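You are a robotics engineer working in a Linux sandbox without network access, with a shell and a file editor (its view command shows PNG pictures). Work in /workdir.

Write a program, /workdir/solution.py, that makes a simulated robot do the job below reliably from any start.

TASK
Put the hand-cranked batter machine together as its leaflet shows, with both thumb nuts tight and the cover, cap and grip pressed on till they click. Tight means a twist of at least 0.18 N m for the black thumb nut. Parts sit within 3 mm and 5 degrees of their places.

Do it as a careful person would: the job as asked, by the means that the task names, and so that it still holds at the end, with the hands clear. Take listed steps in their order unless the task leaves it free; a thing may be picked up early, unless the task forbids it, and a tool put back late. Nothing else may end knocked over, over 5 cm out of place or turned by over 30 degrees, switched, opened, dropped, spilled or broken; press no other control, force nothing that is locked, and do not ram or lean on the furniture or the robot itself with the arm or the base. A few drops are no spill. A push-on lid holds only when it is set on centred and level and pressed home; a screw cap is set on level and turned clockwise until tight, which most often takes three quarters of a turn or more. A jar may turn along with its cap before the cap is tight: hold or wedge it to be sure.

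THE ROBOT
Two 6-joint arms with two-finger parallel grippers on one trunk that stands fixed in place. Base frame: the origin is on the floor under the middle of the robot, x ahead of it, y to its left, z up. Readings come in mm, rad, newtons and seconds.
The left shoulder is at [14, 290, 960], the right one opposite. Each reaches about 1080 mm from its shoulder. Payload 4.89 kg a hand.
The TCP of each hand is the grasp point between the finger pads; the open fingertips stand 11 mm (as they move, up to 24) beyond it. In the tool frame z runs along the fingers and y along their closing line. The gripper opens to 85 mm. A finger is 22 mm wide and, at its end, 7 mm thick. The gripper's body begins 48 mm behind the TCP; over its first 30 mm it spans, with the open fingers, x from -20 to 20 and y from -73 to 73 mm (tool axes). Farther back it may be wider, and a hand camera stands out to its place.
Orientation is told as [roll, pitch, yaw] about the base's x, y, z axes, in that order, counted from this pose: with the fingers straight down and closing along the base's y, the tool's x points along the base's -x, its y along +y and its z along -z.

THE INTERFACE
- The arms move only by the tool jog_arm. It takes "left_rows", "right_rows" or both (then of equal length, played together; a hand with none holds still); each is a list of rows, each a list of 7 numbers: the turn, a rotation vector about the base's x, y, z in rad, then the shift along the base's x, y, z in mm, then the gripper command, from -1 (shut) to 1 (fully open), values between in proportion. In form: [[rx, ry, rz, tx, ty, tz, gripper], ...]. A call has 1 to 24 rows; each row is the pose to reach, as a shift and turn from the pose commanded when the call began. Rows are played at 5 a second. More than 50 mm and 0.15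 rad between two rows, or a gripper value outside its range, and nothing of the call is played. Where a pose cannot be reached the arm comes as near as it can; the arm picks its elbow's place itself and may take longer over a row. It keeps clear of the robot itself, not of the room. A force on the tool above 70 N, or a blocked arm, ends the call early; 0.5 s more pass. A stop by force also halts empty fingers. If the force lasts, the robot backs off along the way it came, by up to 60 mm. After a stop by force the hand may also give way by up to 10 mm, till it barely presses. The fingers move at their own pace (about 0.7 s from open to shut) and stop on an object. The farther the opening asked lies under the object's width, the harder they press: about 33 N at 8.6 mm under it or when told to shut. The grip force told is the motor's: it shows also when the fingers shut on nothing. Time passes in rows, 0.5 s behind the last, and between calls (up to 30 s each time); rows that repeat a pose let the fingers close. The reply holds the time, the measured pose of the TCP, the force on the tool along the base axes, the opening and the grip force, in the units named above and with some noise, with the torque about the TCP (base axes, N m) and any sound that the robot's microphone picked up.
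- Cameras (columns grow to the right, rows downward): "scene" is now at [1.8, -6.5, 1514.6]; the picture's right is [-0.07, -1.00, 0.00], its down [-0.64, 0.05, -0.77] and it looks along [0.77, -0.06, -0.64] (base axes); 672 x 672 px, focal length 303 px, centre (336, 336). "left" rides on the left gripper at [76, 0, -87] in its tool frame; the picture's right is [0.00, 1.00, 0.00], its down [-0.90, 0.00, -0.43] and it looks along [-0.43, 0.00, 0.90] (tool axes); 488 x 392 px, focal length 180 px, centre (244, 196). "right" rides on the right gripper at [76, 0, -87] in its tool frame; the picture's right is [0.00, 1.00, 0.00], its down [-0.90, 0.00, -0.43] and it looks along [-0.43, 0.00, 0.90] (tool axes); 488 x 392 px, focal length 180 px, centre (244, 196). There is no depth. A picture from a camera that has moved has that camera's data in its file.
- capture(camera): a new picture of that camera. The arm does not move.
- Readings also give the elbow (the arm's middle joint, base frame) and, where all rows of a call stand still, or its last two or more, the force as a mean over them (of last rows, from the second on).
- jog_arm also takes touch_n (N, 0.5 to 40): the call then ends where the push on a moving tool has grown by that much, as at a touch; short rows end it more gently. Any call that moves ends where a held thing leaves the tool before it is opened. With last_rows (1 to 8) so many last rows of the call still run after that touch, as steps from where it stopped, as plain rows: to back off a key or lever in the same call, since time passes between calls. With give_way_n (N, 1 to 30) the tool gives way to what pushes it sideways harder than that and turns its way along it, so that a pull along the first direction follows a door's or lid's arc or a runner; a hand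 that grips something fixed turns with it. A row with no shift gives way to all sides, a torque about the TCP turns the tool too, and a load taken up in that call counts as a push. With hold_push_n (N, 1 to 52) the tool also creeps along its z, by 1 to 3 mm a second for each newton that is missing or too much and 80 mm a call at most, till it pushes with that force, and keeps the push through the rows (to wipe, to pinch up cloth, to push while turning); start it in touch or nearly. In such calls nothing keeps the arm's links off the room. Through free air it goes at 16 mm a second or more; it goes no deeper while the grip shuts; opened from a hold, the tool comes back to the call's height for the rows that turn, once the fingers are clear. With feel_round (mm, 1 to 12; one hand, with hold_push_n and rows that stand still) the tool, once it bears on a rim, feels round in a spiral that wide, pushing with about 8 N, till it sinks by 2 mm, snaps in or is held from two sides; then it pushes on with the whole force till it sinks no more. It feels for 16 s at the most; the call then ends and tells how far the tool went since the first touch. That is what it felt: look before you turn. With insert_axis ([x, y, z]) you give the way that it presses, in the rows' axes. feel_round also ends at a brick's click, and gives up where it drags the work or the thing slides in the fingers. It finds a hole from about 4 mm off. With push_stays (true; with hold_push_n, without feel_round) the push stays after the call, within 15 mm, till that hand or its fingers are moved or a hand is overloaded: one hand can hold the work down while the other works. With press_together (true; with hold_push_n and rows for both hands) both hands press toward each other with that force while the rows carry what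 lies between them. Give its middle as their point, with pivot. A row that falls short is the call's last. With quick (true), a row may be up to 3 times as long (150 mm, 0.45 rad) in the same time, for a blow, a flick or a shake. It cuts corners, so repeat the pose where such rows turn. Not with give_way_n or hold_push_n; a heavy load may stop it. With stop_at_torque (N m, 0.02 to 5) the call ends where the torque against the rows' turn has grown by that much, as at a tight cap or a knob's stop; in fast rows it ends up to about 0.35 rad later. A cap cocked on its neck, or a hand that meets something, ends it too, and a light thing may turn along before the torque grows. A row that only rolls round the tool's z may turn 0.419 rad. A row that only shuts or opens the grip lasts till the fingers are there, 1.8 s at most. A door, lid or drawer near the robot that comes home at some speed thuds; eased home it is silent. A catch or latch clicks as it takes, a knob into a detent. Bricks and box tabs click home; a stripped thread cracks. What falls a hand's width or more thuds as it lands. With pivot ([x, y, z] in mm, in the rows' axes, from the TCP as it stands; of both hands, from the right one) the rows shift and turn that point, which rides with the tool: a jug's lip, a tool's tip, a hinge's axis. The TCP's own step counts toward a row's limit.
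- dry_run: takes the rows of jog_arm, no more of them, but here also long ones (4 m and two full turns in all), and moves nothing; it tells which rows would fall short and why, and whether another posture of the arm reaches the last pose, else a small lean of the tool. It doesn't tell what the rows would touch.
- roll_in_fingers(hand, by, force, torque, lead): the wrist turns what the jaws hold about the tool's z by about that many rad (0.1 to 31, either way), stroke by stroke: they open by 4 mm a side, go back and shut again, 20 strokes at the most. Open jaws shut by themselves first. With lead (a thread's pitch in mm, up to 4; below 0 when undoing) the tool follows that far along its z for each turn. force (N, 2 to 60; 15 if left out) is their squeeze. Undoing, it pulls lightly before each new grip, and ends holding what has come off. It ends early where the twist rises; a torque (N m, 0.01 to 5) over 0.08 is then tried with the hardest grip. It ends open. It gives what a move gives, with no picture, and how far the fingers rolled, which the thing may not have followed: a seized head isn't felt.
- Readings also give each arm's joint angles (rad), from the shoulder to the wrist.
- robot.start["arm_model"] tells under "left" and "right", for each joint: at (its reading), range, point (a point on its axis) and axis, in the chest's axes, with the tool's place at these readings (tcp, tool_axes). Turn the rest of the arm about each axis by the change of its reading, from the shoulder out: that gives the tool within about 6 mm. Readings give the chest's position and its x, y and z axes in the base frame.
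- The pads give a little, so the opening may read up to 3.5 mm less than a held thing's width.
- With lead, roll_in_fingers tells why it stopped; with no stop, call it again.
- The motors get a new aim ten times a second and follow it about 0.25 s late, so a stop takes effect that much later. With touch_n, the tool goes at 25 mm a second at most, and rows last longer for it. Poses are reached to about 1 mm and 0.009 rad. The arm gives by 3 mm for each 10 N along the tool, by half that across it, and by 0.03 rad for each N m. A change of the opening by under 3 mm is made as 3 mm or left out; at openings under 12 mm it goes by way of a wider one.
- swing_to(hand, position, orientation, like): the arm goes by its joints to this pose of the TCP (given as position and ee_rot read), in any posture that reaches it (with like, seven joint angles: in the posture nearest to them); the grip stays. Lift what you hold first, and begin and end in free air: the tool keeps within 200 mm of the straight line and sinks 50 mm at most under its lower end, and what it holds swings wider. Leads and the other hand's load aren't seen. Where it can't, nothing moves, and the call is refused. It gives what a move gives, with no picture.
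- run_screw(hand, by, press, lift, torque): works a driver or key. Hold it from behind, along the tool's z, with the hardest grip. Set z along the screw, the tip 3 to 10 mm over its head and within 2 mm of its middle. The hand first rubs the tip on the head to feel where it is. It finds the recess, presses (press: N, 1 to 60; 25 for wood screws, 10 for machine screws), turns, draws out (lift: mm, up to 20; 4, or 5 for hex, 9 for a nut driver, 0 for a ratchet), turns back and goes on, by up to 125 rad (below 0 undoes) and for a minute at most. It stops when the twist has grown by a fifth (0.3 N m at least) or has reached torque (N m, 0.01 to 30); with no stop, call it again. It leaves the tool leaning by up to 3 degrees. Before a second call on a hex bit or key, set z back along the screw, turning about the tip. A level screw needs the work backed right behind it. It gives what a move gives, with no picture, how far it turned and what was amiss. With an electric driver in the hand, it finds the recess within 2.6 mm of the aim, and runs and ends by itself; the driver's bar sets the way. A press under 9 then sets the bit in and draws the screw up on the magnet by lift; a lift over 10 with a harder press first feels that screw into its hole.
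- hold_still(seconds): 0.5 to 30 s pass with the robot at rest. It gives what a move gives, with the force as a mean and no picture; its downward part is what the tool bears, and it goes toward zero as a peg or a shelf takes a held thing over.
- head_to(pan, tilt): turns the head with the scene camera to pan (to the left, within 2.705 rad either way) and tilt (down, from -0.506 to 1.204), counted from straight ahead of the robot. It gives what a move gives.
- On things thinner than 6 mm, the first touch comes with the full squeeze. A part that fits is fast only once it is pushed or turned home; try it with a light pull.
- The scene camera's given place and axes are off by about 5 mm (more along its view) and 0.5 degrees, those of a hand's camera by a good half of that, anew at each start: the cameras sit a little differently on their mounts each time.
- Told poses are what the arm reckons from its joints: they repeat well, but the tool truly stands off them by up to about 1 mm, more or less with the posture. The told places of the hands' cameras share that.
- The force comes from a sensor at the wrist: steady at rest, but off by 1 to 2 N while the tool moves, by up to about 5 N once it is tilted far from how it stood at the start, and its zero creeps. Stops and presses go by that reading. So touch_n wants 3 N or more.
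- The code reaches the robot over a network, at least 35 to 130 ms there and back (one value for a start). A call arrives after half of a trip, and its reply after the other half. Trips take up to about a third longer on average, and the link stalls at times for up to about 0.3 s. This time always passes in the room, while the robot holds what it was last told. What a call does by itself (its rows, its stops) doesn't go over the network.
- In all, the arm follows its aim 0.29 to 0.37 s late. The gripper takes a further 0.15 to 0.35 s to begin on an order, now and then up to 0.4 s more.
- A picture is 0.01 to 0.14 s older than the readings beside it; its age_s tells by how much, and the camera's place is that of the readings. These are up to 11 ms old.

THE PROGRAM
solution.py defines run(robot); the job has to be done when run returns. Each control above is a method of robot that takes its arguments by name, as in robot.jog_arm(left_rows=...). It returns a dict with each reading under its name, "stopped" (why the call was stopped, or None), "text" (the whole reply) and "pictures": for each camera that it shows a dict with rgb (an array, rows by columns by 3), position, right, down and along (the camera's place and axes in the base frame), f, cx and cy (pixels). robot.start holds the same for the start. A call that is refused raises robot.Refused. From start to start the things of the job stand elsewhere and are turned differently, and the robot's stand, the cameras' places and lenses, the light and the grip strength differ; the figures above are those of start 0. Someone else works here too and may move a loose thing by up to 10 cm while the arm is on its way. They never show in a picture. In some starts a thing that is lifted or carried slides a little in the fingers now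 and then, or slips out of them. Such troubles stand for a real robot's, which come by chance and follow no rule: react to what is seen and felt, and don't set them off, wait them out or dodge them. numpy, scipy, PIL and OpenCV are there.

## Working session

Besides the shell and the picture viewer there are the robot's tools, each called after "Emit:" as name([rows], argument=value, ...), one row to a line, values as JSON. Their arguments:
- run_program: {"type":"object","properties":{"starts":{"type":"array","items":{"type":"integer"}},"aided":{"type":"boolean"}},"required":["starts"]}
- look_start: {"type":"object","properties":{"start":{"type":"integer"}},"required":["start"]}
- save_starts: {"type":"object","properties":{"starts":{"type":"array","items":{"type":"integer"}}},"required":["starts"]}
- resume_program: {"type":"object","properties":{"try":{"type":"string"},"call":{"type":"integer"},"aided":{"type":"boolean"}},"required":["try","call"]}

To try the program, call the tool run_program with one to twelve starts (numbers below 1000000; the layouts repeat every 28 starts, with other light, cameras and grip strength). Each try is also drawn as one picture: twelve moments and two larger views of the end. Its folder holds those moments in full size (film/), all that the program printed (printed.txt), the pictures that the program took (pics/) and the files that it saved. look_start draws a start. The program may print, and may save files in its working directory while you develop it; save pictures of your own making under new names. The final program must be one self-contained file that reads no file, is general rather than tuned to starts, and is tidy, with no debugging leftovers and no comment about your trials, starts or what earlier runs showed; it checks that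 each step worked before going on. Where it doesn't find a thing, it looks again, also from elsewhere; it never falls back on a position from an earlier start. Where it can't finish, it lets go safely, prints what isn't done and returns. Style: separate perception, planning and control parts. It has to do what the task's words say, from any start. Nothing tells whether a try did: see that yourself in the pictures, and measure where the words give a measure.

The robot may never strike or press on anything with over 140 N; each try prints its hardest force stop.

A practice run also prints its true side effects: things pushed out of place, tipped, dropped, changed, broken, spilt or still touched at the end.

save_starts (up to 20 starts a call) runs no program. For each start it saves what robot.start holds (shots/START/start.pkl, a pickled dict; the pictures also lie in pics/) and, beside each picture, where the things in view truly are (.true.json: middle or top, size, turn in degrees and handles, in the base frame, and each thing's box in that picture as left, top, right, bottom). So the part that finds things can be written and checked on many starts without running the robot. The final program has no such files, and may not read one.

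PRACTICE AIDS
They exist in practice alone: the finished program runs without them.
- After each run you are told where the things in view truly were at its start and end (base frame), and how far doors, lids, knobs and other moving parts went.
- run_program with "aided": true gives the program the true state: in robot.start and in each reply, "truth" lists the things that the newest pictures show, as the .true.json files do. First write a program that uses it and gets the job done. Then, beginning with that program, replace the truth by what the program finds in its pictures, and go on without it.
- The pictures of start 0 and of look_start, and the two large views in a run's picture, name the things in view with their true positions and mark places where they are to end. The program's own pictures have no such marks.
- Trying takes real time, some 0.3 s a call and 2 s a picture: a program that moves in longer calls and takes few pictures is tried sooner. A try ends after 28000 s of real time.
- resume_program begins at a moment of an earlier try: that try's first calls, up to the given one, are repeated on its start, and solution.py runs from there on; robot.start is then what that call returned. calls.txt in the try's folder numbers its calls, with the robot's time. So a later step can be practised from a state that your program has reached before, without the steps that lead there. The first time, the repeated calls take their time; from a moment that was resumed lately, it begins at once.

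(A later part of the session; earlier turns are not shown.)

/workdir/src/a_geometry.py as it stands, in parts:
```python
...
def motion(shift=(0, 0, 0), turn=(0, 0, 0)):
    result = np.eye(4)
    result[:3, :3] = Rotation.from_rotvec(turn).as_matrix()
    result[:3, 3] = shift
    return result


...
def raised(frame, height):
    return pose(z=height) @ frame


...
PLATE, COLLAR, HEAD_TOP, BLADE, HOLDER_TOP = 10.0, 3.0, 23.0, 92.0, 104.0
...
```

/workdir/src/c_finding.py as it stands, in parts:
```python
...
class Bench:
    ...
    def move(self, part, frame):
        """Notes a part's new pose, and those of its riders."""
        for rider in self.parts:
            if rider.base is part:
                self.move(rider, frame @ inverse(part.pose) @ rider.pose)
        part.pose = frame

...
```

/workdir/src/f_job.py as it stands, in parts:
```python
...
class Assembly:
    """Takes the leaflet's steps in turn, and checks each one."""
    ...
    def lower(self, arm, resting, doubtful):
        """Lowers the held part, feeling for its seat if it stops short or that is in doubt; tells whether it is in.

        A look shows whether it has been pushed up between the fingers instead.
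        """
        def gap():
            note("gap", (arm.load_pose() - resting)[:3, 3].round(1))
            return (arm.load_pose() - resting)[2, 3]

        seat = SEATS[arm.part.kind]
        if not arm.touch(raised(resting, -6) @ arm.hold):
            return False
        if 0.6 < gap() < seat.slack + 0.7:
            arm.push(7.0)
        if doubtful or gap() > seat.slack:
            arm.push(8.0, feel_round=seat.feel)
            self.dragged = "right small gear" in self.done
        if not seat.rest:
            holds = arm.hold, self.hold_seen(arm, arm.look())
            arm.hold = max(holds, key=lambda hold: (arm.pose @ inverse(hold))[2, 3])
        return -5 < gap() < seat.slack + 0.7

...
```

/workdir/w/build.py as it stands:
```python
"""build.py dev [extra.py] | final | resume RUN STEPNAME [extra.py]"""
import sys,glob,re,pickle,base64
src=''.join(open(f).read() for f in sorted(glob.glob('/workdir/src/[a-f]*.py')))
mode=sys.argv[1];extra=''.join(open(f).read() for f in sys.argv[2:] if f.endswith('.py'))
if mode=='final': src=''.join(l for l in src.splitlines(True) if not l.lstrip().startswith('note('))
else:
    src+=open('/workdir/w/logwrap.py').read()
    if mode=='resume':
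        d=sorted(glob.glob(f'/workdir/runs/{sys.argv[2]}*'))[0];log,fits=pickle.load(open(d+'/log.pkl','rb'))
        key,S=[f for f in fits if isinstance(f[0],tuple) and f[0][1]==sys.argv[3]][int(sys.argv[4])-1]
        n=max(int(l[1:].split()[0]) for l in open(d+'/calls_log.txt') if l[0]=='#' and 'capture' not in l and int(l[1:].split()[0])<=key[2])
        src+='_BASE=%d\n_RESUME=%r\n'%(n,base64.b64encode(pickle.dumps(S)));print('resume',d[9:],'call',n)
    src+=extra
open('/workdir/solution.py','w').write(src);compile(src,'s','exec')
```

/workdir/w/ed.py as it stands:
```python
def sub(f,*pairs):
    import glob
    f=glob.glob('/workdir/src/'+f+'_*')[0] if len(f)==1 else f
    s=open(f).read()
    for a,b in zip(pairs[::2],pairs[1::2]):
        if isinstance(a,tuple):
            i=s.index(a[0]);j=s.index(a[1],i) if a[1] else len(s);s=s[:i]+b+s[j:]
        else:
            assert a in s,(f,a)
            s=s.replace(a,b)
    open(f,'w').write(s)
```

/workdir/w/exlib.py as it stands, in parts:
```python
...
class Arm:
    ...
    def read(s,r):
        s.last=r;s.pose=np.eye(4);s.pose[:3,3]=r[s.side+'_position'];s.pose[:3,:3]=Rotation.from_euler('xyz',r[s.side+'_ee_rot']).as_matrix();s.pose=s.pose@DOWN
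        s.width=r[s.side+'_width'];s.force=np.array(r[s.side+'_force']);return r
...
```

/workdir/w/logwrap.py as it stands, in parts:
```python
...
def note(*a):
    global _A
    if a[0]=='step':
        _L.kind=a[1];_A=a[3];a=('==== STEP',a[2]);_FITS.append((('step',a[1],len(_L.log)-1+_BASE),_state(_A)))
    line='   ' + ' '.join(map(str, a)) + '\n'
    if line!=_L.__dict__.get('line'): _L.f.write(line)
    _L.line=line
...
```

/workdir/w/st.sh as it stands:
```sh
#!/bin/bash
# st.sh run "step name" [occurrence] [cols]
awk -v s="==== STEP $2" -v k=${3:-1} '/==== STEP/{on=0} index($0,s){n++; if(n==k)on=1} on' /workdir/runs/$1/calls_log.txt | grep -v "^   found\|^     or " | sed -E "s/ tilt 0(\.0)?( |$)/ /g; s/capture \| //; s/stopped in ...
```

```bash
cd /workdir && bash w/st.sh 057_start310 "left beater" 2 165 | sed -n '/recognise\|plan fallen\|plan beater/,$p' | grep -v "sight bridge\|leaning" | sed -E 's/ \| TRUE 89[0-9],-39[0-9] z752 yaw -97//; s/ Tz[-0-9.]+//' | tail -42
```

```text
#88 TRUE 795,0 z900 yaw -84 tilt 1 
 carried beater 795.6 0.4 993.6 yaw -84.7 tilt 0.3 -> 795.7 0.3 992.3 yaw -84.7 tilt 0.2 n 79 from 49 to 50
 goal 795.6 0.6 874.0 yaw -84.7 tool 792.7 16.2 903.8 yaw 94.9 tilt 51.6
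#89 l1 p 793.1,15.7,1023.6 r -0.005,0.895,1.658 F -1.3,-1.2,-0.6 w9.9 
#90 l2 p 793,15.8,1011.1 r -0.005,0.904,1.658 F -1.2,-1.1,-0.8 w9.9 
#91 l24 touch_=5.0 p 793,16,997.2 r -0.007,0.904,1.658 F -1.1,-1.4,0.1 w9.9 {'touch'}
 gap [ 0.2 -0.3 93.4]
#92 l4 hold_p=8.0 feel_r=4.0 p 795.1,19.5,916.6 r 0.033,0.883,1.679 F -1.2,-0.6,0 w9.9 {'the left tool went since the first touch': [1.9, 3.3, -80.5]}
#93 TRUE 795,3 z793 yaw -85 tilt 2 
 carried beater 796.7 4.2 886.3 yaw -85.3 tilt 1.9 -> 796.7 4.3 884.7 yaw -85.3 tilt 2.0 n 62 from 32 to 34
 gap [ 1.4 3.7 12.5]
#94 l19 touch_=12.0 p 795,19.4,1011.3 r 0.033,0.883,1.679 F -1.2,-0.8,-1.2 w9.9 
#95 l2 p 792.7,16.2,1024 r -0.013,0.897,1.655 F -1.4,-0.9,-1 w9.9 
#96 TRUE 794,-1 z901 yaw -85 tilt 2 
 carried beater 795.3 0.7 994.0 yaw -84.7 -> 795.4 0.6 992.6 yaw -84.7 n 79 from 47 to 49
 goal 795.0 1.0 874.0 yaw -84.5 tool 792.1 16.6 903.8 yaw 95.1 tilt 51.6
#97 l1 p 792.6,16.2,1023.9 r -0.013,0.897,1.655 F -1.9,-0.8,-1 w9.9 
#98 l2 p 791.6,16.4,1011 r -0.013,0.897,1.655 F -1.4,-1.5,-0.7 w9.9 
#99 l24 touch_=5.0 p 791.4,17,996.7 r -0.014,0.897,1.654 F -0.4,-1.2,1.2 w9.9 {'touch'}
 gap [-0.6 0.5 92.8]
#100 l4 hold_p=8.0 feel_r=4.0 p 791.9,17.4,995.4 r -0.007,0.909,1.672 F -2.4,-1.4,7.7 w9.9 {'the left tool went since the first touch': [-0.1, 0.2, -1.2]}
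#101 l2 p 791,17.2,995.6 r -0.01,0.899,1.655 F -1.6,-1.2,0.9 w9.9 
#102 TRUE 793,0 z874 yaw -85 tilt 2 
 carried beater 793.8 1.4 965.7 yaw -84.8 tilt 0.4 -> 793.9 1.1 963.1 yaw -84.8 tilt 0.4 n 79 from 43 to 45
 gap [-1.1 0.7 91.7]
#103 l4 touch_=12.0 p 791.8,17.2,1010.4 r -0.01,0.897,1.655 F -1.3,-0.6,-1.4 w9.9 
#104 l2 p 792,16.1,1023.3 r -0.01,0.899,1.654 F -1.2,-0.9,-1 w9.9 
#105 TRUE 794,-1 z901 yaw -85 tilt 2 
 carried beater 794.7 0.5 993.5 yaw -84.8 -> 794.8 0.5 992.1 yaw -84.8 n 79 from 48 to 50
 goal 795.2 1.3 874.0 yaw -84.5 tool 792.4 16.9 903.8 yaw 95.1 tilt 51.6
#106 l1 p 791.9,16.9,1023 r -0.01,0.899,1.654 F -1.3,-1,-1.1 w9.9 
#107 l2 p 791.8,17.1,1011 r -0.01,0.899,1.654 F -1.6,-1.3,-0.1 w9.9 
#108 l24 touch_=5.0 p 792.3,17.1,995.7 r -0.01,0.899,1.654 F -1,-0.8,0.6 w9.9 {'touch'}
 gap [-0.1 0.3 91.8]
#109 l4 hold_p=8.0 feel_r=4.0 p 789.9,18.9,915.5 r -0.016,0.879,1.651 F -1,-0.6,0.1 w9.9 {'the left tool went since the first touch': [-2.1, 1.4, -79.9]}
#110 TRUE 792,4 z793 yaw -85 tilt 1 
 carried beater 792.9 3.8 885.4 yaw -84.8 tilt 1.2 -> 792.9 3.8 884.0 yaw -84.8 tilt 1.1 n 61 from 33 to 35
 gap [-2.4 2.7 11.3]
#111 l20 touch_=12.0 p 789.6,18.1,954 r -0.011,0.887,1.655 F -1.6,-1,-0.3 w9.9 {'touch'}
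#112 l1 p 789.8,18.9,953.9 r -0.011,0.885,1.655 F -1.2,-1.1,-0.1 w23.9 
#113 l4 p 789.2,18.9,988.8 r -0.011,0.885,1.655 F -1.3,-1.5,-0.7 w23.9 
>> left beater: it is stuck
```

```bash
cd /workdir && bash w/st.sh 057_start312 "left beater" 3 165 | sed -n '/plan fallen\|plan beater/,$p' | grep -v "sight bridge\|leaning" | sed -E 's/ \| TRUE 97[0-9],-3[67][0-9] z752 yaw -88//; s/ Tz[-0-9.]+//' | grep -v " [lr]1 p" | head -32
```

```text
 plan fallen beater ('left', 34) 708.5 211.7 766.7 yaw 95.2 tilt 1.8 room 27 cost 2.3 set 604.0 235.0 767.4 yaw -0.0 
#103 l14 p 708.8,211.8,811.7 r -0.001,-0.028,1.662 F 0.2,0.4,0.1 w34.4 
#104 TRUE 703,269 z731 yaw -86 tilt 85 
 sight beater 705.5 230.4 750.9 yaw -86.2 tilt 86.4 q 0.65 moved 2.9
#106 l8 touch_=8.0 p 706.9,208.5,766.8 r -0.002,-0.028,1.644 F -0.5,0.2,0.4 w34.4 
#108 TRUE 703,269 z731 yaw -85 tilt 85 
 gripped beater 710.6 231.2 750.9 yaw -75.9 tilt 86.2 q 0.62 nominal 705.2 230.3 750.9 yaw -84.6 tilt 86.2
#109 l3 touch_=12.0 p 706.8,208.7,781.1 r -0.002,-0.028,1.644 F -0.4,0.7,-1.2 w10.0 
#110 l14 p 604.7,242.6,869.7 r -0.108 F 0.1,0.3,-0.3 w10.0 
#111 l24 touch_=5.0 p 604,242.5,798.3 r -0.106 F -0.1,0.5,-0.8 w10.0 
#112 l12 touch_=5.0 p 604.7,242.5,767 r -0.106 F -0.3,0.4,0.6 w10.0 {'touch'}
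#114 l4 p 604.7,242.6,811.8 r -0.106 F -0.3,0.8,-0.4 w23.6 
 plan fallen beater ('left', 34) 595.2 235.0 769.3 yaw -0.0 tilt 33.0 room 91 cost 9.1 set 760.3 23.2 905.4 yaw 102.9 tilt 51.6
#117 l6 p 595.4,235.1,814.4 r 0.002,-0.569,-0.007 F 0.5,-0.1,0.6 w33.6 
#118 TRUE 664,237 z731 yaw 174 tilt 85 
 sight beater 629.7 239.4 751.0 yaw 173.5 tilt 84.6 q 0.66 moved 6.4
 plan fallen beater ('left', 34) 600.1 242.7 769.3 yaw -6.5 tilt 33.0 room 98 cost 8.8 set 760.3 23.2 905.4 yaw 102.9 tilt 51.6
#119 l2 p 599.2,242.3,814.3 r 0.005,-0.578,-0.117 F 0.2,0.8,-0.3 w33.6 
#120 TRUE 664,237 z731 yaw 174 tilt 85 
 sight beater 629.6 239.8 751.0 yaw 173.5 tilt 84.6 q 0.72 moved 0.5
#122 l8 touch_=8.0 p 600.3,243.4,769.5 r 0.005,-0.578,-0.117 F 0.5,0.3,0.4 w33.6 
#124 TRUE 664,237 z731 yaw 173 tilt 85 
 gripped beater 630.1 243.0 751.0 yaw 174.3 tilt 84.3 q 0.50 nominal 629.8 240.0 751.0 yaw 174.7 tilt 84.3
#125 l3 touch_=12.0 p 600.2,243.3,784.6 r -0.004,-0.571,-0.112 F 0.3,0.7,-0.8 w10.0 
#126 l20 p 763.3,23.4,1025.3 r 0.014,0.9,1.806 F 0.3,1.4,-1.9 w10.0 
#127 TRUE 767,7 z901 yaw -77 tilt 2 
 carried beater 763.2 7.9 993.9 yaw -77.2 -> 763.4 7.7 995.3 yaw -77.2 n 83 from 42 to 45
 goal 763.4 7.5 874.0 yaw -76.9 tool 763.1 22.9 905.3 yaw 103.6 tilt 51.6
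#129 l2 p 763.2,22.4,1012.6 r 0.012,0.9,1.805 F 0.3,1.7,-1.9 w10.0 
#130 l24 touch_=5.0 p 762.5,22.6,997.4 r 0.01,0.902,1.804 F 0.6,1.4,0.4 w10.0 {'touch'}
 gap [-0.6 -0.3 92.1]
#131 l4 hold_p=8.0 feel_r=4.0 p 763.5,23,996.3 r 0.009,0.908,1.796 F -0.7,1.9,7.2 w10.0 {'the left tool went since the first touch': [1.0, 0.2, -1.0]}
```

```bash
cd /workdir && cat > w/e4.py <<'E'
exec(open('w/ed.py').read())
sub('f','''            self.dragged = "right small gear" in self.done
''','''            self.dragged = "right small gear" in self.done
            if gap() < first_gap - BLADE / 2:       # a blade has found its slot, and has further to go
                return self.lower(arm, resting, False)
''','''        if 0.6 < gap() < seat.slack + 0.7:
''','''        first_gap = gap()
        if 0.6 < first_gap < seat.slack + 0.7:
''')
E
python w/e4.py; cat > w/x_off.py <<'E'

# test: a beater comes down beside its slot
_line_up=Assembly.line_up;_seen=set()
def _off_line_up(self,arm,step):
    goal=_line_up(self,arm,step)
    if step.kind=='beater' and step.name not in _seen:
        _seen.add(step.name);off=3.2 if 'left' in step.name else -3.8
        arm.hold=motion(turn=(0,off/92,0))@arm.hold;arm.move(raised(goal,107)@arm.hold);note('TEST off',off)
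    return goal
Assembly.line_up=_off_line_up
STEPS=[s for s in STEPS if s.kind in('bowl','bridge','beater')]
E
python w/build.py dev w/x_off.py
```

```text
(no output)
```

Emit:
run_program(starts=[315,316,317], aided=true)

```text
start 315: the program ran to its end; ended at 230 s after 90 calls; force stops 0; side effects: none; picture: runs/058_start315/film.png
truly, at the start (base frame, mm): batter machine stand middle [806.0, -52.0, 813.0], turned -92.0 degrees; enamel batter bowl middle [680.0, 216.0, 786.0], turned -88.0 degrees; gear bridge middle [877.0, 276.0, 762.0], turned -86.0 degrees; paddle beater middle [919.0, -241.0, 809.0], turned -103.0 degrees; small gear middle [665.0, -203.0, 746.0], turned -106.0 degrees; paddle beater middle [901.0, -321.0, 809.0], turned -103.0 degrees; small gear middle [721.0, -228.0, 746.0], turned -88.0 degrees; large gear middle [675.0, -348.0, 764.0], turned -100.0 degrees; crank arm middle [701.0, 24.0, 755.0], turned -95.0 degrees; black thumb nut middle [690.0, -117.0, 748.0], turned -93.0 degrees; black thumb nut middle [622.0, -6.0, 748.0], turned -91.0 degrees; gear cover middle [765.0, -331.0, 754.0], turned -88.0 degrees; red hub cap middle [812.0, -238.0, 747.0], turned -118.0 degrees; wooden crank grip middle [627.0, -122.0, 758.0], turned -76.0 degrees; drying rest middle [877.0, 276.0, 746.0], turned -86.0 degrees
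truly, at the end (base frame, mm): batter machine stand middle [806.0, -52.0, 813.0], turned -92.0 degrees; enamel batter bowl middle [806.0, -51.0, 802.0], turned -58.0 degrees; gear bridge middle [807.0, -51.0, 874.0], turned -92.0 degrees; paddle beater middle [809.0, -11.0, 839.0], turned -92.0 degrees; small gear middle [665.0, -203.0, 746.0], turned -106.0 degrees; paddle beater middle [806.0, -91.0, 839.0], turned -92.0 degrees; small gear middle [721.0, -228.0, 746.0], turned -88.0 degrees; large gear middle [675.0, -348.0, 764.0], turned -100.0 degrees; crank arm middle [701.0, 24.0, 755.0], turned -95.0 degrees; black thumb nut middle [690.0, -117.0, 748.0], turned -93.0 degrees; black thumb nut middle [622.0, -6.0, 748.0], turned -91.0 degrees; gear cover middle [765.0, -331.0, 754.0], turned -88.0 degrees; red hub cap middle [812.0, -238.0, 747.0], turned -118.0 degrees; wooden crank grip middle [627.0, -122.0, 758.0], turned -76.0 degrees
The batter machine is together.

start 316: the program ran to its end; ended at 302 s after 111 calls; force stops 0; side effects: none; picture: runs/058_start316/film.png
truly, at the start (base frame, mm): batter machine stand middle [805.0, -35.0, 813.0], turned -100.0 degrees; enamel batter bowl middle [685.0, 239.0, 786.0], turned -82.0 degrees; gear bridge middle [910.0, 274.0, 762.0], turned -95.0 degrees; paddle beater middle [944.0, -313.0, 809.0], turned -70.0 degrees; small gear middle [631.0, -216.0, 746.0], turned -62.0 degrees; paddle beater middle [972.0, -389.0, 809.0], turned -70.0 degrees; small gear middle [705.0, -225.0, 746.0], turned -73.0 degrees; large gear middle [636.0, -297.0, 764.0], turned -70.0 degrees; crank arm middle [620.0, 76.0, 755.0], turned -89.0 degrees; black thumb nut middle [672.0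, -4.0, 748.0], turned -74.0 degrees; black thumb nut middle [652.0, -53.0, 748.0], turned -101.0 degrees; gear cover middle [775.0, -358.0, 754.0], turned -100.0 degrees; red hub cap middle [851.0, -248.0, 747.0], turned -108.0 degrees; wooden crank grip middle [636.0, -161.0, 758.0], turned -112.0 degrees; samovar urn middle [786.0, -695.0, 796.0], turned -90.0 degrees; vent ring middle [670.0, -770.0, 752.0], turned -90.0 degrees
truly, at the end (base frame, mm): batter machine stand middle [804.0, -35.0, 813.0], turned -101.0 degrees; enamel batter bowl middle [805.0, -34.0, 802.0], turned -59.0 degrees; gear bridge middle [803.0, -36.0, 874.0], turned -101.0 degrees; paddle beater middle [811.0, 4.0, 839.0], turned -101.0 degrees; small gear middle [631.0, -216.0, 746.0], turned -62.0 degrees; paddle beater middle [795.0, -76.0, 839.0], turned -102.0 degrees; small gear middle [705.0, -225.0, 746.0], turned -73.0 degrees; large gear middle [636.0, -297.0, 764.0], turned -70.0 degrees; crank arm middle [620.0, 76.0, 755.0], turned -89.0 degrees; black thumb nut middle [672.0, -4.0, 748.0], turned -74.0 degrees; black thumb nut middle [652.0, -53.0, 748.0], turned -101.0 degrees; gear cover middle [775.0, -358.0, 754.0], turned -100.0 degrees; wooden crank grip middle [636.0, -161.0, 758.0], turned -112.0 degrees
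The batter machine is together.

start 317: the program ran to its end; ended at 255 s after 100 calls; force stops 0; side effects: none; picture: runs/058_start317/film.png
truly, at the start (base frame, mm): batter machine stand middle [791.0, -33.0, 813.0], turned -81.0 degrees; enamel batter bowl middle [715.0, 231.0, 786.0], turned -89.0 degrees; gear bridge middle [880.0, 265.0, 762.0], turned -94.0 degrees; paddle beater middle [902.0, -335.0, 809.0], turned -62.0 degrees; small gear middle [680.0, -239.0, 746.0], turned -70.0 degrees; paddle beater middle [940.0, -407.0, 809.0], turned -62.0 degrees; small gear middle [757.0, -202.0, 746.0], turned -82.0 degrees; large gear middle [652.0, -332.0, 764.0], turned -115.0 degrees; crank arm middle [667.0, 76.0, 755.0], turned -101.0 degrees; black thumb nut middle [649.0, -12.0, 748.0], turned -88.0 degrees; black thumb nut middle [660.0, -65.0, 748.0], turned -72.0 degrees; gear cover middle [757.0, -352.0, 754.0], turned -78.0 degrees; red hub cap middle [805.0, -233.0, 747.0], turned -127.0 degrees; wooden crank grip middle [654.0, -120.0, 758.0], turned -91.0 degrees; beater holder middle [921.0, -371.0, 792.0], turned -62.0 degrees
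truly, at the end (base frame, mm): batter machine stand middle [791.0, -33.0, 813.0], turned -81.0 degrees; enamel batter bowl middle [790.0, -34.0, 802.0], turned -140.0 degrees; gear bridge middle [791.0, -34.0, 874.0], turned -81.0 degrees; paddle beater middle [785.0, 6.0, 839.0], turned -81.0 degrees; small gear middle [680.0, -239.0, 746.0], turned -70.0 degrees; paddle beater middle [798.0, -73.0, 839.0], turned -81.0 degrees; small gear middle [757.0, -202.0, 746.0], turned -82.0 degrees; large gear middle [652.0, -332.0, 764.0], turned -115.0 degrees; crank arm middle [667.0, 76.0, 755.0], turned -101.0 degrees; black thumb nut middle [649.0, -12.0, 748.0], turned -88.0 degrees; black thumb nut middle [660.0, -65.0, 748.0], turned -72.0 degrees; gear cover middle [757.0, -352.0, 754.0], turned -78.0 degrees; wooden crank grip middle [654.0, -120.0, 758.0], turned -91.0 degrees
The batter machine is together.
```

```bash
cd /workdir && for s in 315 316 317; do echo == $s; for b in left right; do bash w/st.sh 058_start$s "$b beater" 1 200 | sed -n '/TEST off/,$p' | grep -E "TEST|gap|feel|goal" | sed -E 's/.*feel_r.*first touch.: /feel /; s/goal.*/AGAIN/' | tr -s ' \n' ' '; echo; done; done
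```

```text
== 315
 TEST off 3.2 gap [ 0.3 0.1 91.8] #63 r4 hold_p=8.0 feel_r=4.0 p 807,-15.6,918.2 r 0.035,-0.293,-0.052 F -0.6,0.5,-0.7 Tz0 w10.0 {'the right tool went since the first touc': [2.8, -3.8, -80.6]} gap [ 1.1 -3.7 11.1] gap [ 0.4 -1. -0.2] gap [ 0.4 -1. -0.2] 
 TEST off -3.8 gap [ 0.1 0.3 91.8] #84 r4 hold_p=8.0 feel_r=4.0 p 805.6,-86.1,917.7 r -0.047,-0.147,-0.035 F -0.4,-0.2,-0.8 Tz0.02 w10.0 {'the right tool went since the first touc': [1.9, 4.2, -80.4]} gap [ 0.9 4.5 11.4] gap [0.2 1.7 0.1] gap [0.2 1.7 0.1] 
== 316
 TEST off 3.2 gap [-0.2 0. 91.9] #73 r4 hold_p=8.0 feel_r=4.0 p 807.7,4.5,1003 r 0.046,-0.352,-0.181 F 0.5,-1.1,8 Tz0 w10.0 {'the right tool went since the first touc': [0.0, -0.1, -1.5]} gap [ 0. 0.1 90.6] gap [ 0.3 0.3 91.5] AGAIN gap [ 0.1 0.1 -0.4] gap [ 0.1 0.1 -0.4] 
 TEST off -3.8 gap [-0.2 -0.1 92. ] #103 r4 hold_p=8.0 feel_r=4.0 p 795.2,-69.9,918.9 r -0.05,-0.326,-0.171 F -0.1,-0.1,-0.1 Tz0.02 w10.0 {'the right tool went since the first touc': [1.2, 3.1, -80.1]} gap [ 0.1 3.1 11.8] gap [-0.3 1.1 6.9] #105 r4 hold_p=8.0 feel_r=4.0 p 791.5,-75.2,906.8 r -0.011,-0.368,-0.206 F 1.6,4.3,7.4 Tz0.04 w10.0 {'the right tool went since the first touc': [-3.1, -3.3, -0.7]} gap [-2. -1.3 -0.2] gap [-2. -1.3 -0.2] 
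== 317
 TEST off 3.2 gap [ 0.1 -0.5 92.2] #64 r4 hold_p=8.0 feel_r=4.0 p 783.5,2.8,917.9 r 0.035,-0.177,0.147 F 0.7,0.2,-0.8 Tz0.01 w10.0 {'the right tool went since the first touc': [-0.3, -2.1, -80.2]} gap [-0.5 -2.5 11.9] gap [-0.5 -1. 0.4] gap [-0.5 -1. 0.4] 
 TEST off -3.8 gap [-0.5 -0.4 92. ] #85 r4 hold_p=8.0 feel_r=4.0 p 793.6,-73.7,997.5 r -0.044,-0.354,0.176 F 0.2,1,7.7 Tz-0.03 w10.0 {'the right tool went since the first touc': [0.3, -0.1, -1.1]} gap [ 0.4 -0.1 90.9] gap [ 0.4 -1.2 92.3] AGAIN gap [ 0.2 -0.1 0.5] gap [ 0.2 -0.1 0.5] 
```

```bash
cd /workdir && python w/build.py final && awk 'length>120 {print FILENAME": "FNR": "length}' solution.py; grep -c "note(" solution.py; python -m pyflakes solution.py 2>&1 | head; diff w/solution_053.py solution.py; wc -l solution.py; md5sum solution.py
```

```text
0
python3.13: No module named pyflakes
226c226,227
<     "large gear about to settle": motion((0, 0, 16.9), (0, 35 * DEG, 0))}
---
>     "large gear about to settle": motion((0, 0, 16.9), (0, 35 * DEG, 0)),
>     "beater about to fall": motion((27.5, 0, 72), (0, 40 * DEG, 0))}
236c237
< SHAPES["fallen beater"] = laid_down(beater("white"), RESTING["fallen beater"])
---
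> SHAPES["fallen beater"] = SHAPES["beater about to fall"] = laid_down(beater("white"), RESTING["fallen beater"])
854,860c855,857
< def locate_carried(view, part, others, width):
<     """A held part's pose: the one that it had, unless the picture shows that it has slid, turned or tipped."""
<     pivot = inverse(part.pose) @ pose(*carry(view.tool, (0, 0, fingertip(width) - 6)), yaw_of(view.tool))
<     droop, swivel = (0.08 if part.kind == kind else 0.004 for kind in ("bowl", "cover"))
<     firm, slid, tipped = np.array([(0.4, 0.3, 0.4, 0.004, 0.004, 0.004), (0.6, 0.3, 5, 0.004, 0.004, swivel),
<                                    (1.5, 0.4, 5, droop, 0.1, swivel)])
<     edges = Edges(view, part, others, most=400)
---
> def follow_slip(view, part, others, fingers, ways):
>     """A held part's pose after one of these ways to slip: each a spread, a number of trials and the lead it needs."""
>     edges, pivot = Edges(view, part, others, most=400), inverse(part.pose) @ fingers
863,864c860,861
<     result, (_, best) = part.pose, likeliest_slip(edges, part.pose, pivot, firm, 1000)
<     for spread, count, lead in ((slid, 3000, 8), (tipped, 15000, 10 if part.kind == "beater" else 22)):
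---
>     result, (_, best) = part.pose, likeliest_slip(edges, part.pose, pivot, (0.4, 0.3, 0.4, 0.004, 0.004, 0.004), 1000)
>     for spread, count, lead in ways:
867c864
<             result, best = refine([view], part.at(frame), others, spread / 2, pivot, (5, 3, 2, 1.5))[0], score
---
>             result, best = refine([view], part.at(frame), others, np.divide(spread, 2), pivot, (5, 3, 2, 1.5))[0], score
870a868,880
> def locate_carried(view, part, others, width):
>     """A held part's pose: the one that it had, unless the picture shows that it has slid, turned or tipped."""
>     fingers = pose(*carry(view.tool, (0, 0, fingertip(width) - 6)), yaw_of(view.tool))
>     droop, swivel = (0.08 if part.kind == kind else 0.004 for kind in ("bowl", "cover"))
>     slid = (0.6, 0.3, 5, 0.004, 0.004, swivel), 3000, 8
>     tipped = (1.5, 0.4, 5, droop, 0.1, swivel), 15000, 10 if part.kind == "beater" else 22
>     frame = follow_slip(view, part, others, fingers, (slid, tipped))
>     if part.kind == "beater" and (inverse(frame) @ fingers)[2, 3] > HEAD_TOP - 5:       # it hangs by its tip
>         leaning = (0.6, 0.4, 1.2, 0.06, 0.02, 0.004), 6000, 15
>         return follow_slip(view, part.at(frame), others, fingers, (leaning,))
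>     return frame
> 
> 
1157a1168
> SURVEY_ROUNDS = [(0, 0, 0), (-70, -60, 0.5), (-20, 70, -0.5), (0, 0, -2.3)]
1164,1166c1175,1176
< def survey_poses(round_number):
<     """Places from which to look over the table; each round looks from somewhere else."""
<     shift, sideways, yaw = [(0, 0, 0), (-70, -60, 0.5), (-20, 70, -0.5)][round_number]
---
> def survey_poses(shift, sideways, yaw):
>     """Places from which to look over the table; each round of a survey shifts and turns them."""
1246c1256
<     def free_poses(self, shape, near, wanted_room=55):
---
>     def free_poses(self, shape, near, wanted_room):
1250c1260
<         for yaw in (np.arange(90, 271, 15) if "fallen" in shape else np.arange(0, 360, 15)) * DEG:
---
>         for yaw in (np.arange(90, 271, 15) if "fall" in shape else np.arange(0, 360, 15)) * DEG:
1257a1268,1272
>     def free_places(self, shape, near):
>         """Sets of such poses: on the roomiest places first, and then on tighter ones at either side."""
>         for wish in (near, 110), (near, 55), (pose(750, -300, TABLE), 30), (pose(750, 200, TABLE), 30):
>             yield self.free_poses(shape, *wish)
> 
1389,1393c1404,1408
<     wishes = (part.pose, 110), (part.pose, 55), (pose(750, -300, TABLE), 30), (pose(750, 200, TABLE), 30)
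<     for next_shape, wish in itertools.product(filter(None, (QUARTER_TURNED.get(shape), shape)), wishes):
<         detour = list(filter(leads_on, terrain.free_poses(next_shape, *wish)))
<         if detour and plan_grasp(others, tools, part, detour):
<             return detour
---
>     for next_shape in filter(None, (QUARTER_TURNED.get(shape), shape)):
>         for frames in terrain.free_places(next_shape, part.pose):
>             detour = list(filter(leads_on, frames))
>             if detour and plan_grasp(others, tools, part, detour):
>                 return detour
1397,1398c1412,1416
< def plan_putting_down(terrain, hand, part, hold):
<     """A pose on a free place for a held part: as it lay before, or else as it hangs from the upright hand."""
---
> def plan_putting_down(terrain, hand, tool, part, hold):
>     """A pose for a held part on a free place that the hand can get to, or else right below it.
> 
>     The part is to lie as it lay before, or else as it hangs from the upright hand; a beater is to fall flat.
>     """
1403,1405c1421,1426
<     frames = terrain.free_poses(part.shape(), part.pose, 110) or [part.pose]
<     cost, frame = plan_setting(terrain, hand, part.kind, hold, frames)
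<     return frame if cost < np.inf else plan_setting(terrain, hand, part.kind, hold, list(map(hanging, frames)))[1]
---
>     places = list(terrain.free_places("beater about to fall" if part.shape() == "beater" else part.shape(), part.pose))
>     for goals in places + [list(map(hanging, frames)) for frames in places]:
>         cost, frame = plan_setting(terrain, hand, part.kind, hold, goals)
>         if cost < np.inf and terrain.route(hand, tool, raised(frame @ hold, SEATS[part.kind].entry + 10)):
>             return frame
>     return hanging(tool @ inverse(hold))
1600c1621
<         for round_number in range(3):
---
>         for change in SURVEY_ROUNDS:
1602c1623
<             for side, tool in survey_poses(round_number):
---
>             for side, tool in survey_poses(*change):
1709c1730,1731
<         if 0.6 < gap() < seat.slack + 0.7:
---
>         first_gap = gap()
>         if 0.6 < first_gap < seat.slack + 0.7:
1713a1736,1737
>             if gap() < first_gap - BLADE / 2:       # a blade has found its slot, and has further to go
>                 return self.lower(arm, resting, False)
1857c1881
<         """Sets the held part down in the pose that is noted for it, feeling for its slot if it has one."""
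---
>         """Sets the held part down in the pose that is noted for it; keeps it if it finds no way into its slot there."""
1863,1864c1887,1891
<         arm.let_go()
<         arm.rise(HOVER)
---
>         if arm.part.base and distance(arm.pose, tool) > BLADE - 15:
>             arm.draw_up(25)
>         else:
>             arm.let_go()
>             arm.rise(HOVER)
1867c1894
<         """Puts a held part back where it was, or on a free place if the hand can't get there."""
---
>         """Puts a held part back where it was, or on a free place if that can't be done."""
1871,1873c1898,1902
<                 if not terrain.route(arm.hand(), arm.aim, raised(part.pose @ arm.hold, SEATS[part.kind].entry + 10)):
<                     part.pose, part.base = plan_putting_down(terrain, arm.hand(), part, arm.hold), None
<                 self.set_down(arm)
---
>                 if terrain.route(arm.hand(), arm.aim, raised(part.pose @ arm.hold, SEATS[part.kind].entry + 10)):
>                     self.set_down(arm)
>                 if arm.part:
>                     part.pose, part.base = plan_putting_down(terrain, arm.hand(), arm.aim, part, arm.hold), None
>                     self.set_down(arm)
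1953 solution.py
02e95fc6c71672da323f587a6ffa8a7c  solution.py
```

```bash
cd /workdir && cp solution.py w/solution_059.py && rm -rf w/src_059 && cp -r src w/src_059
```

```text
(no output)
```

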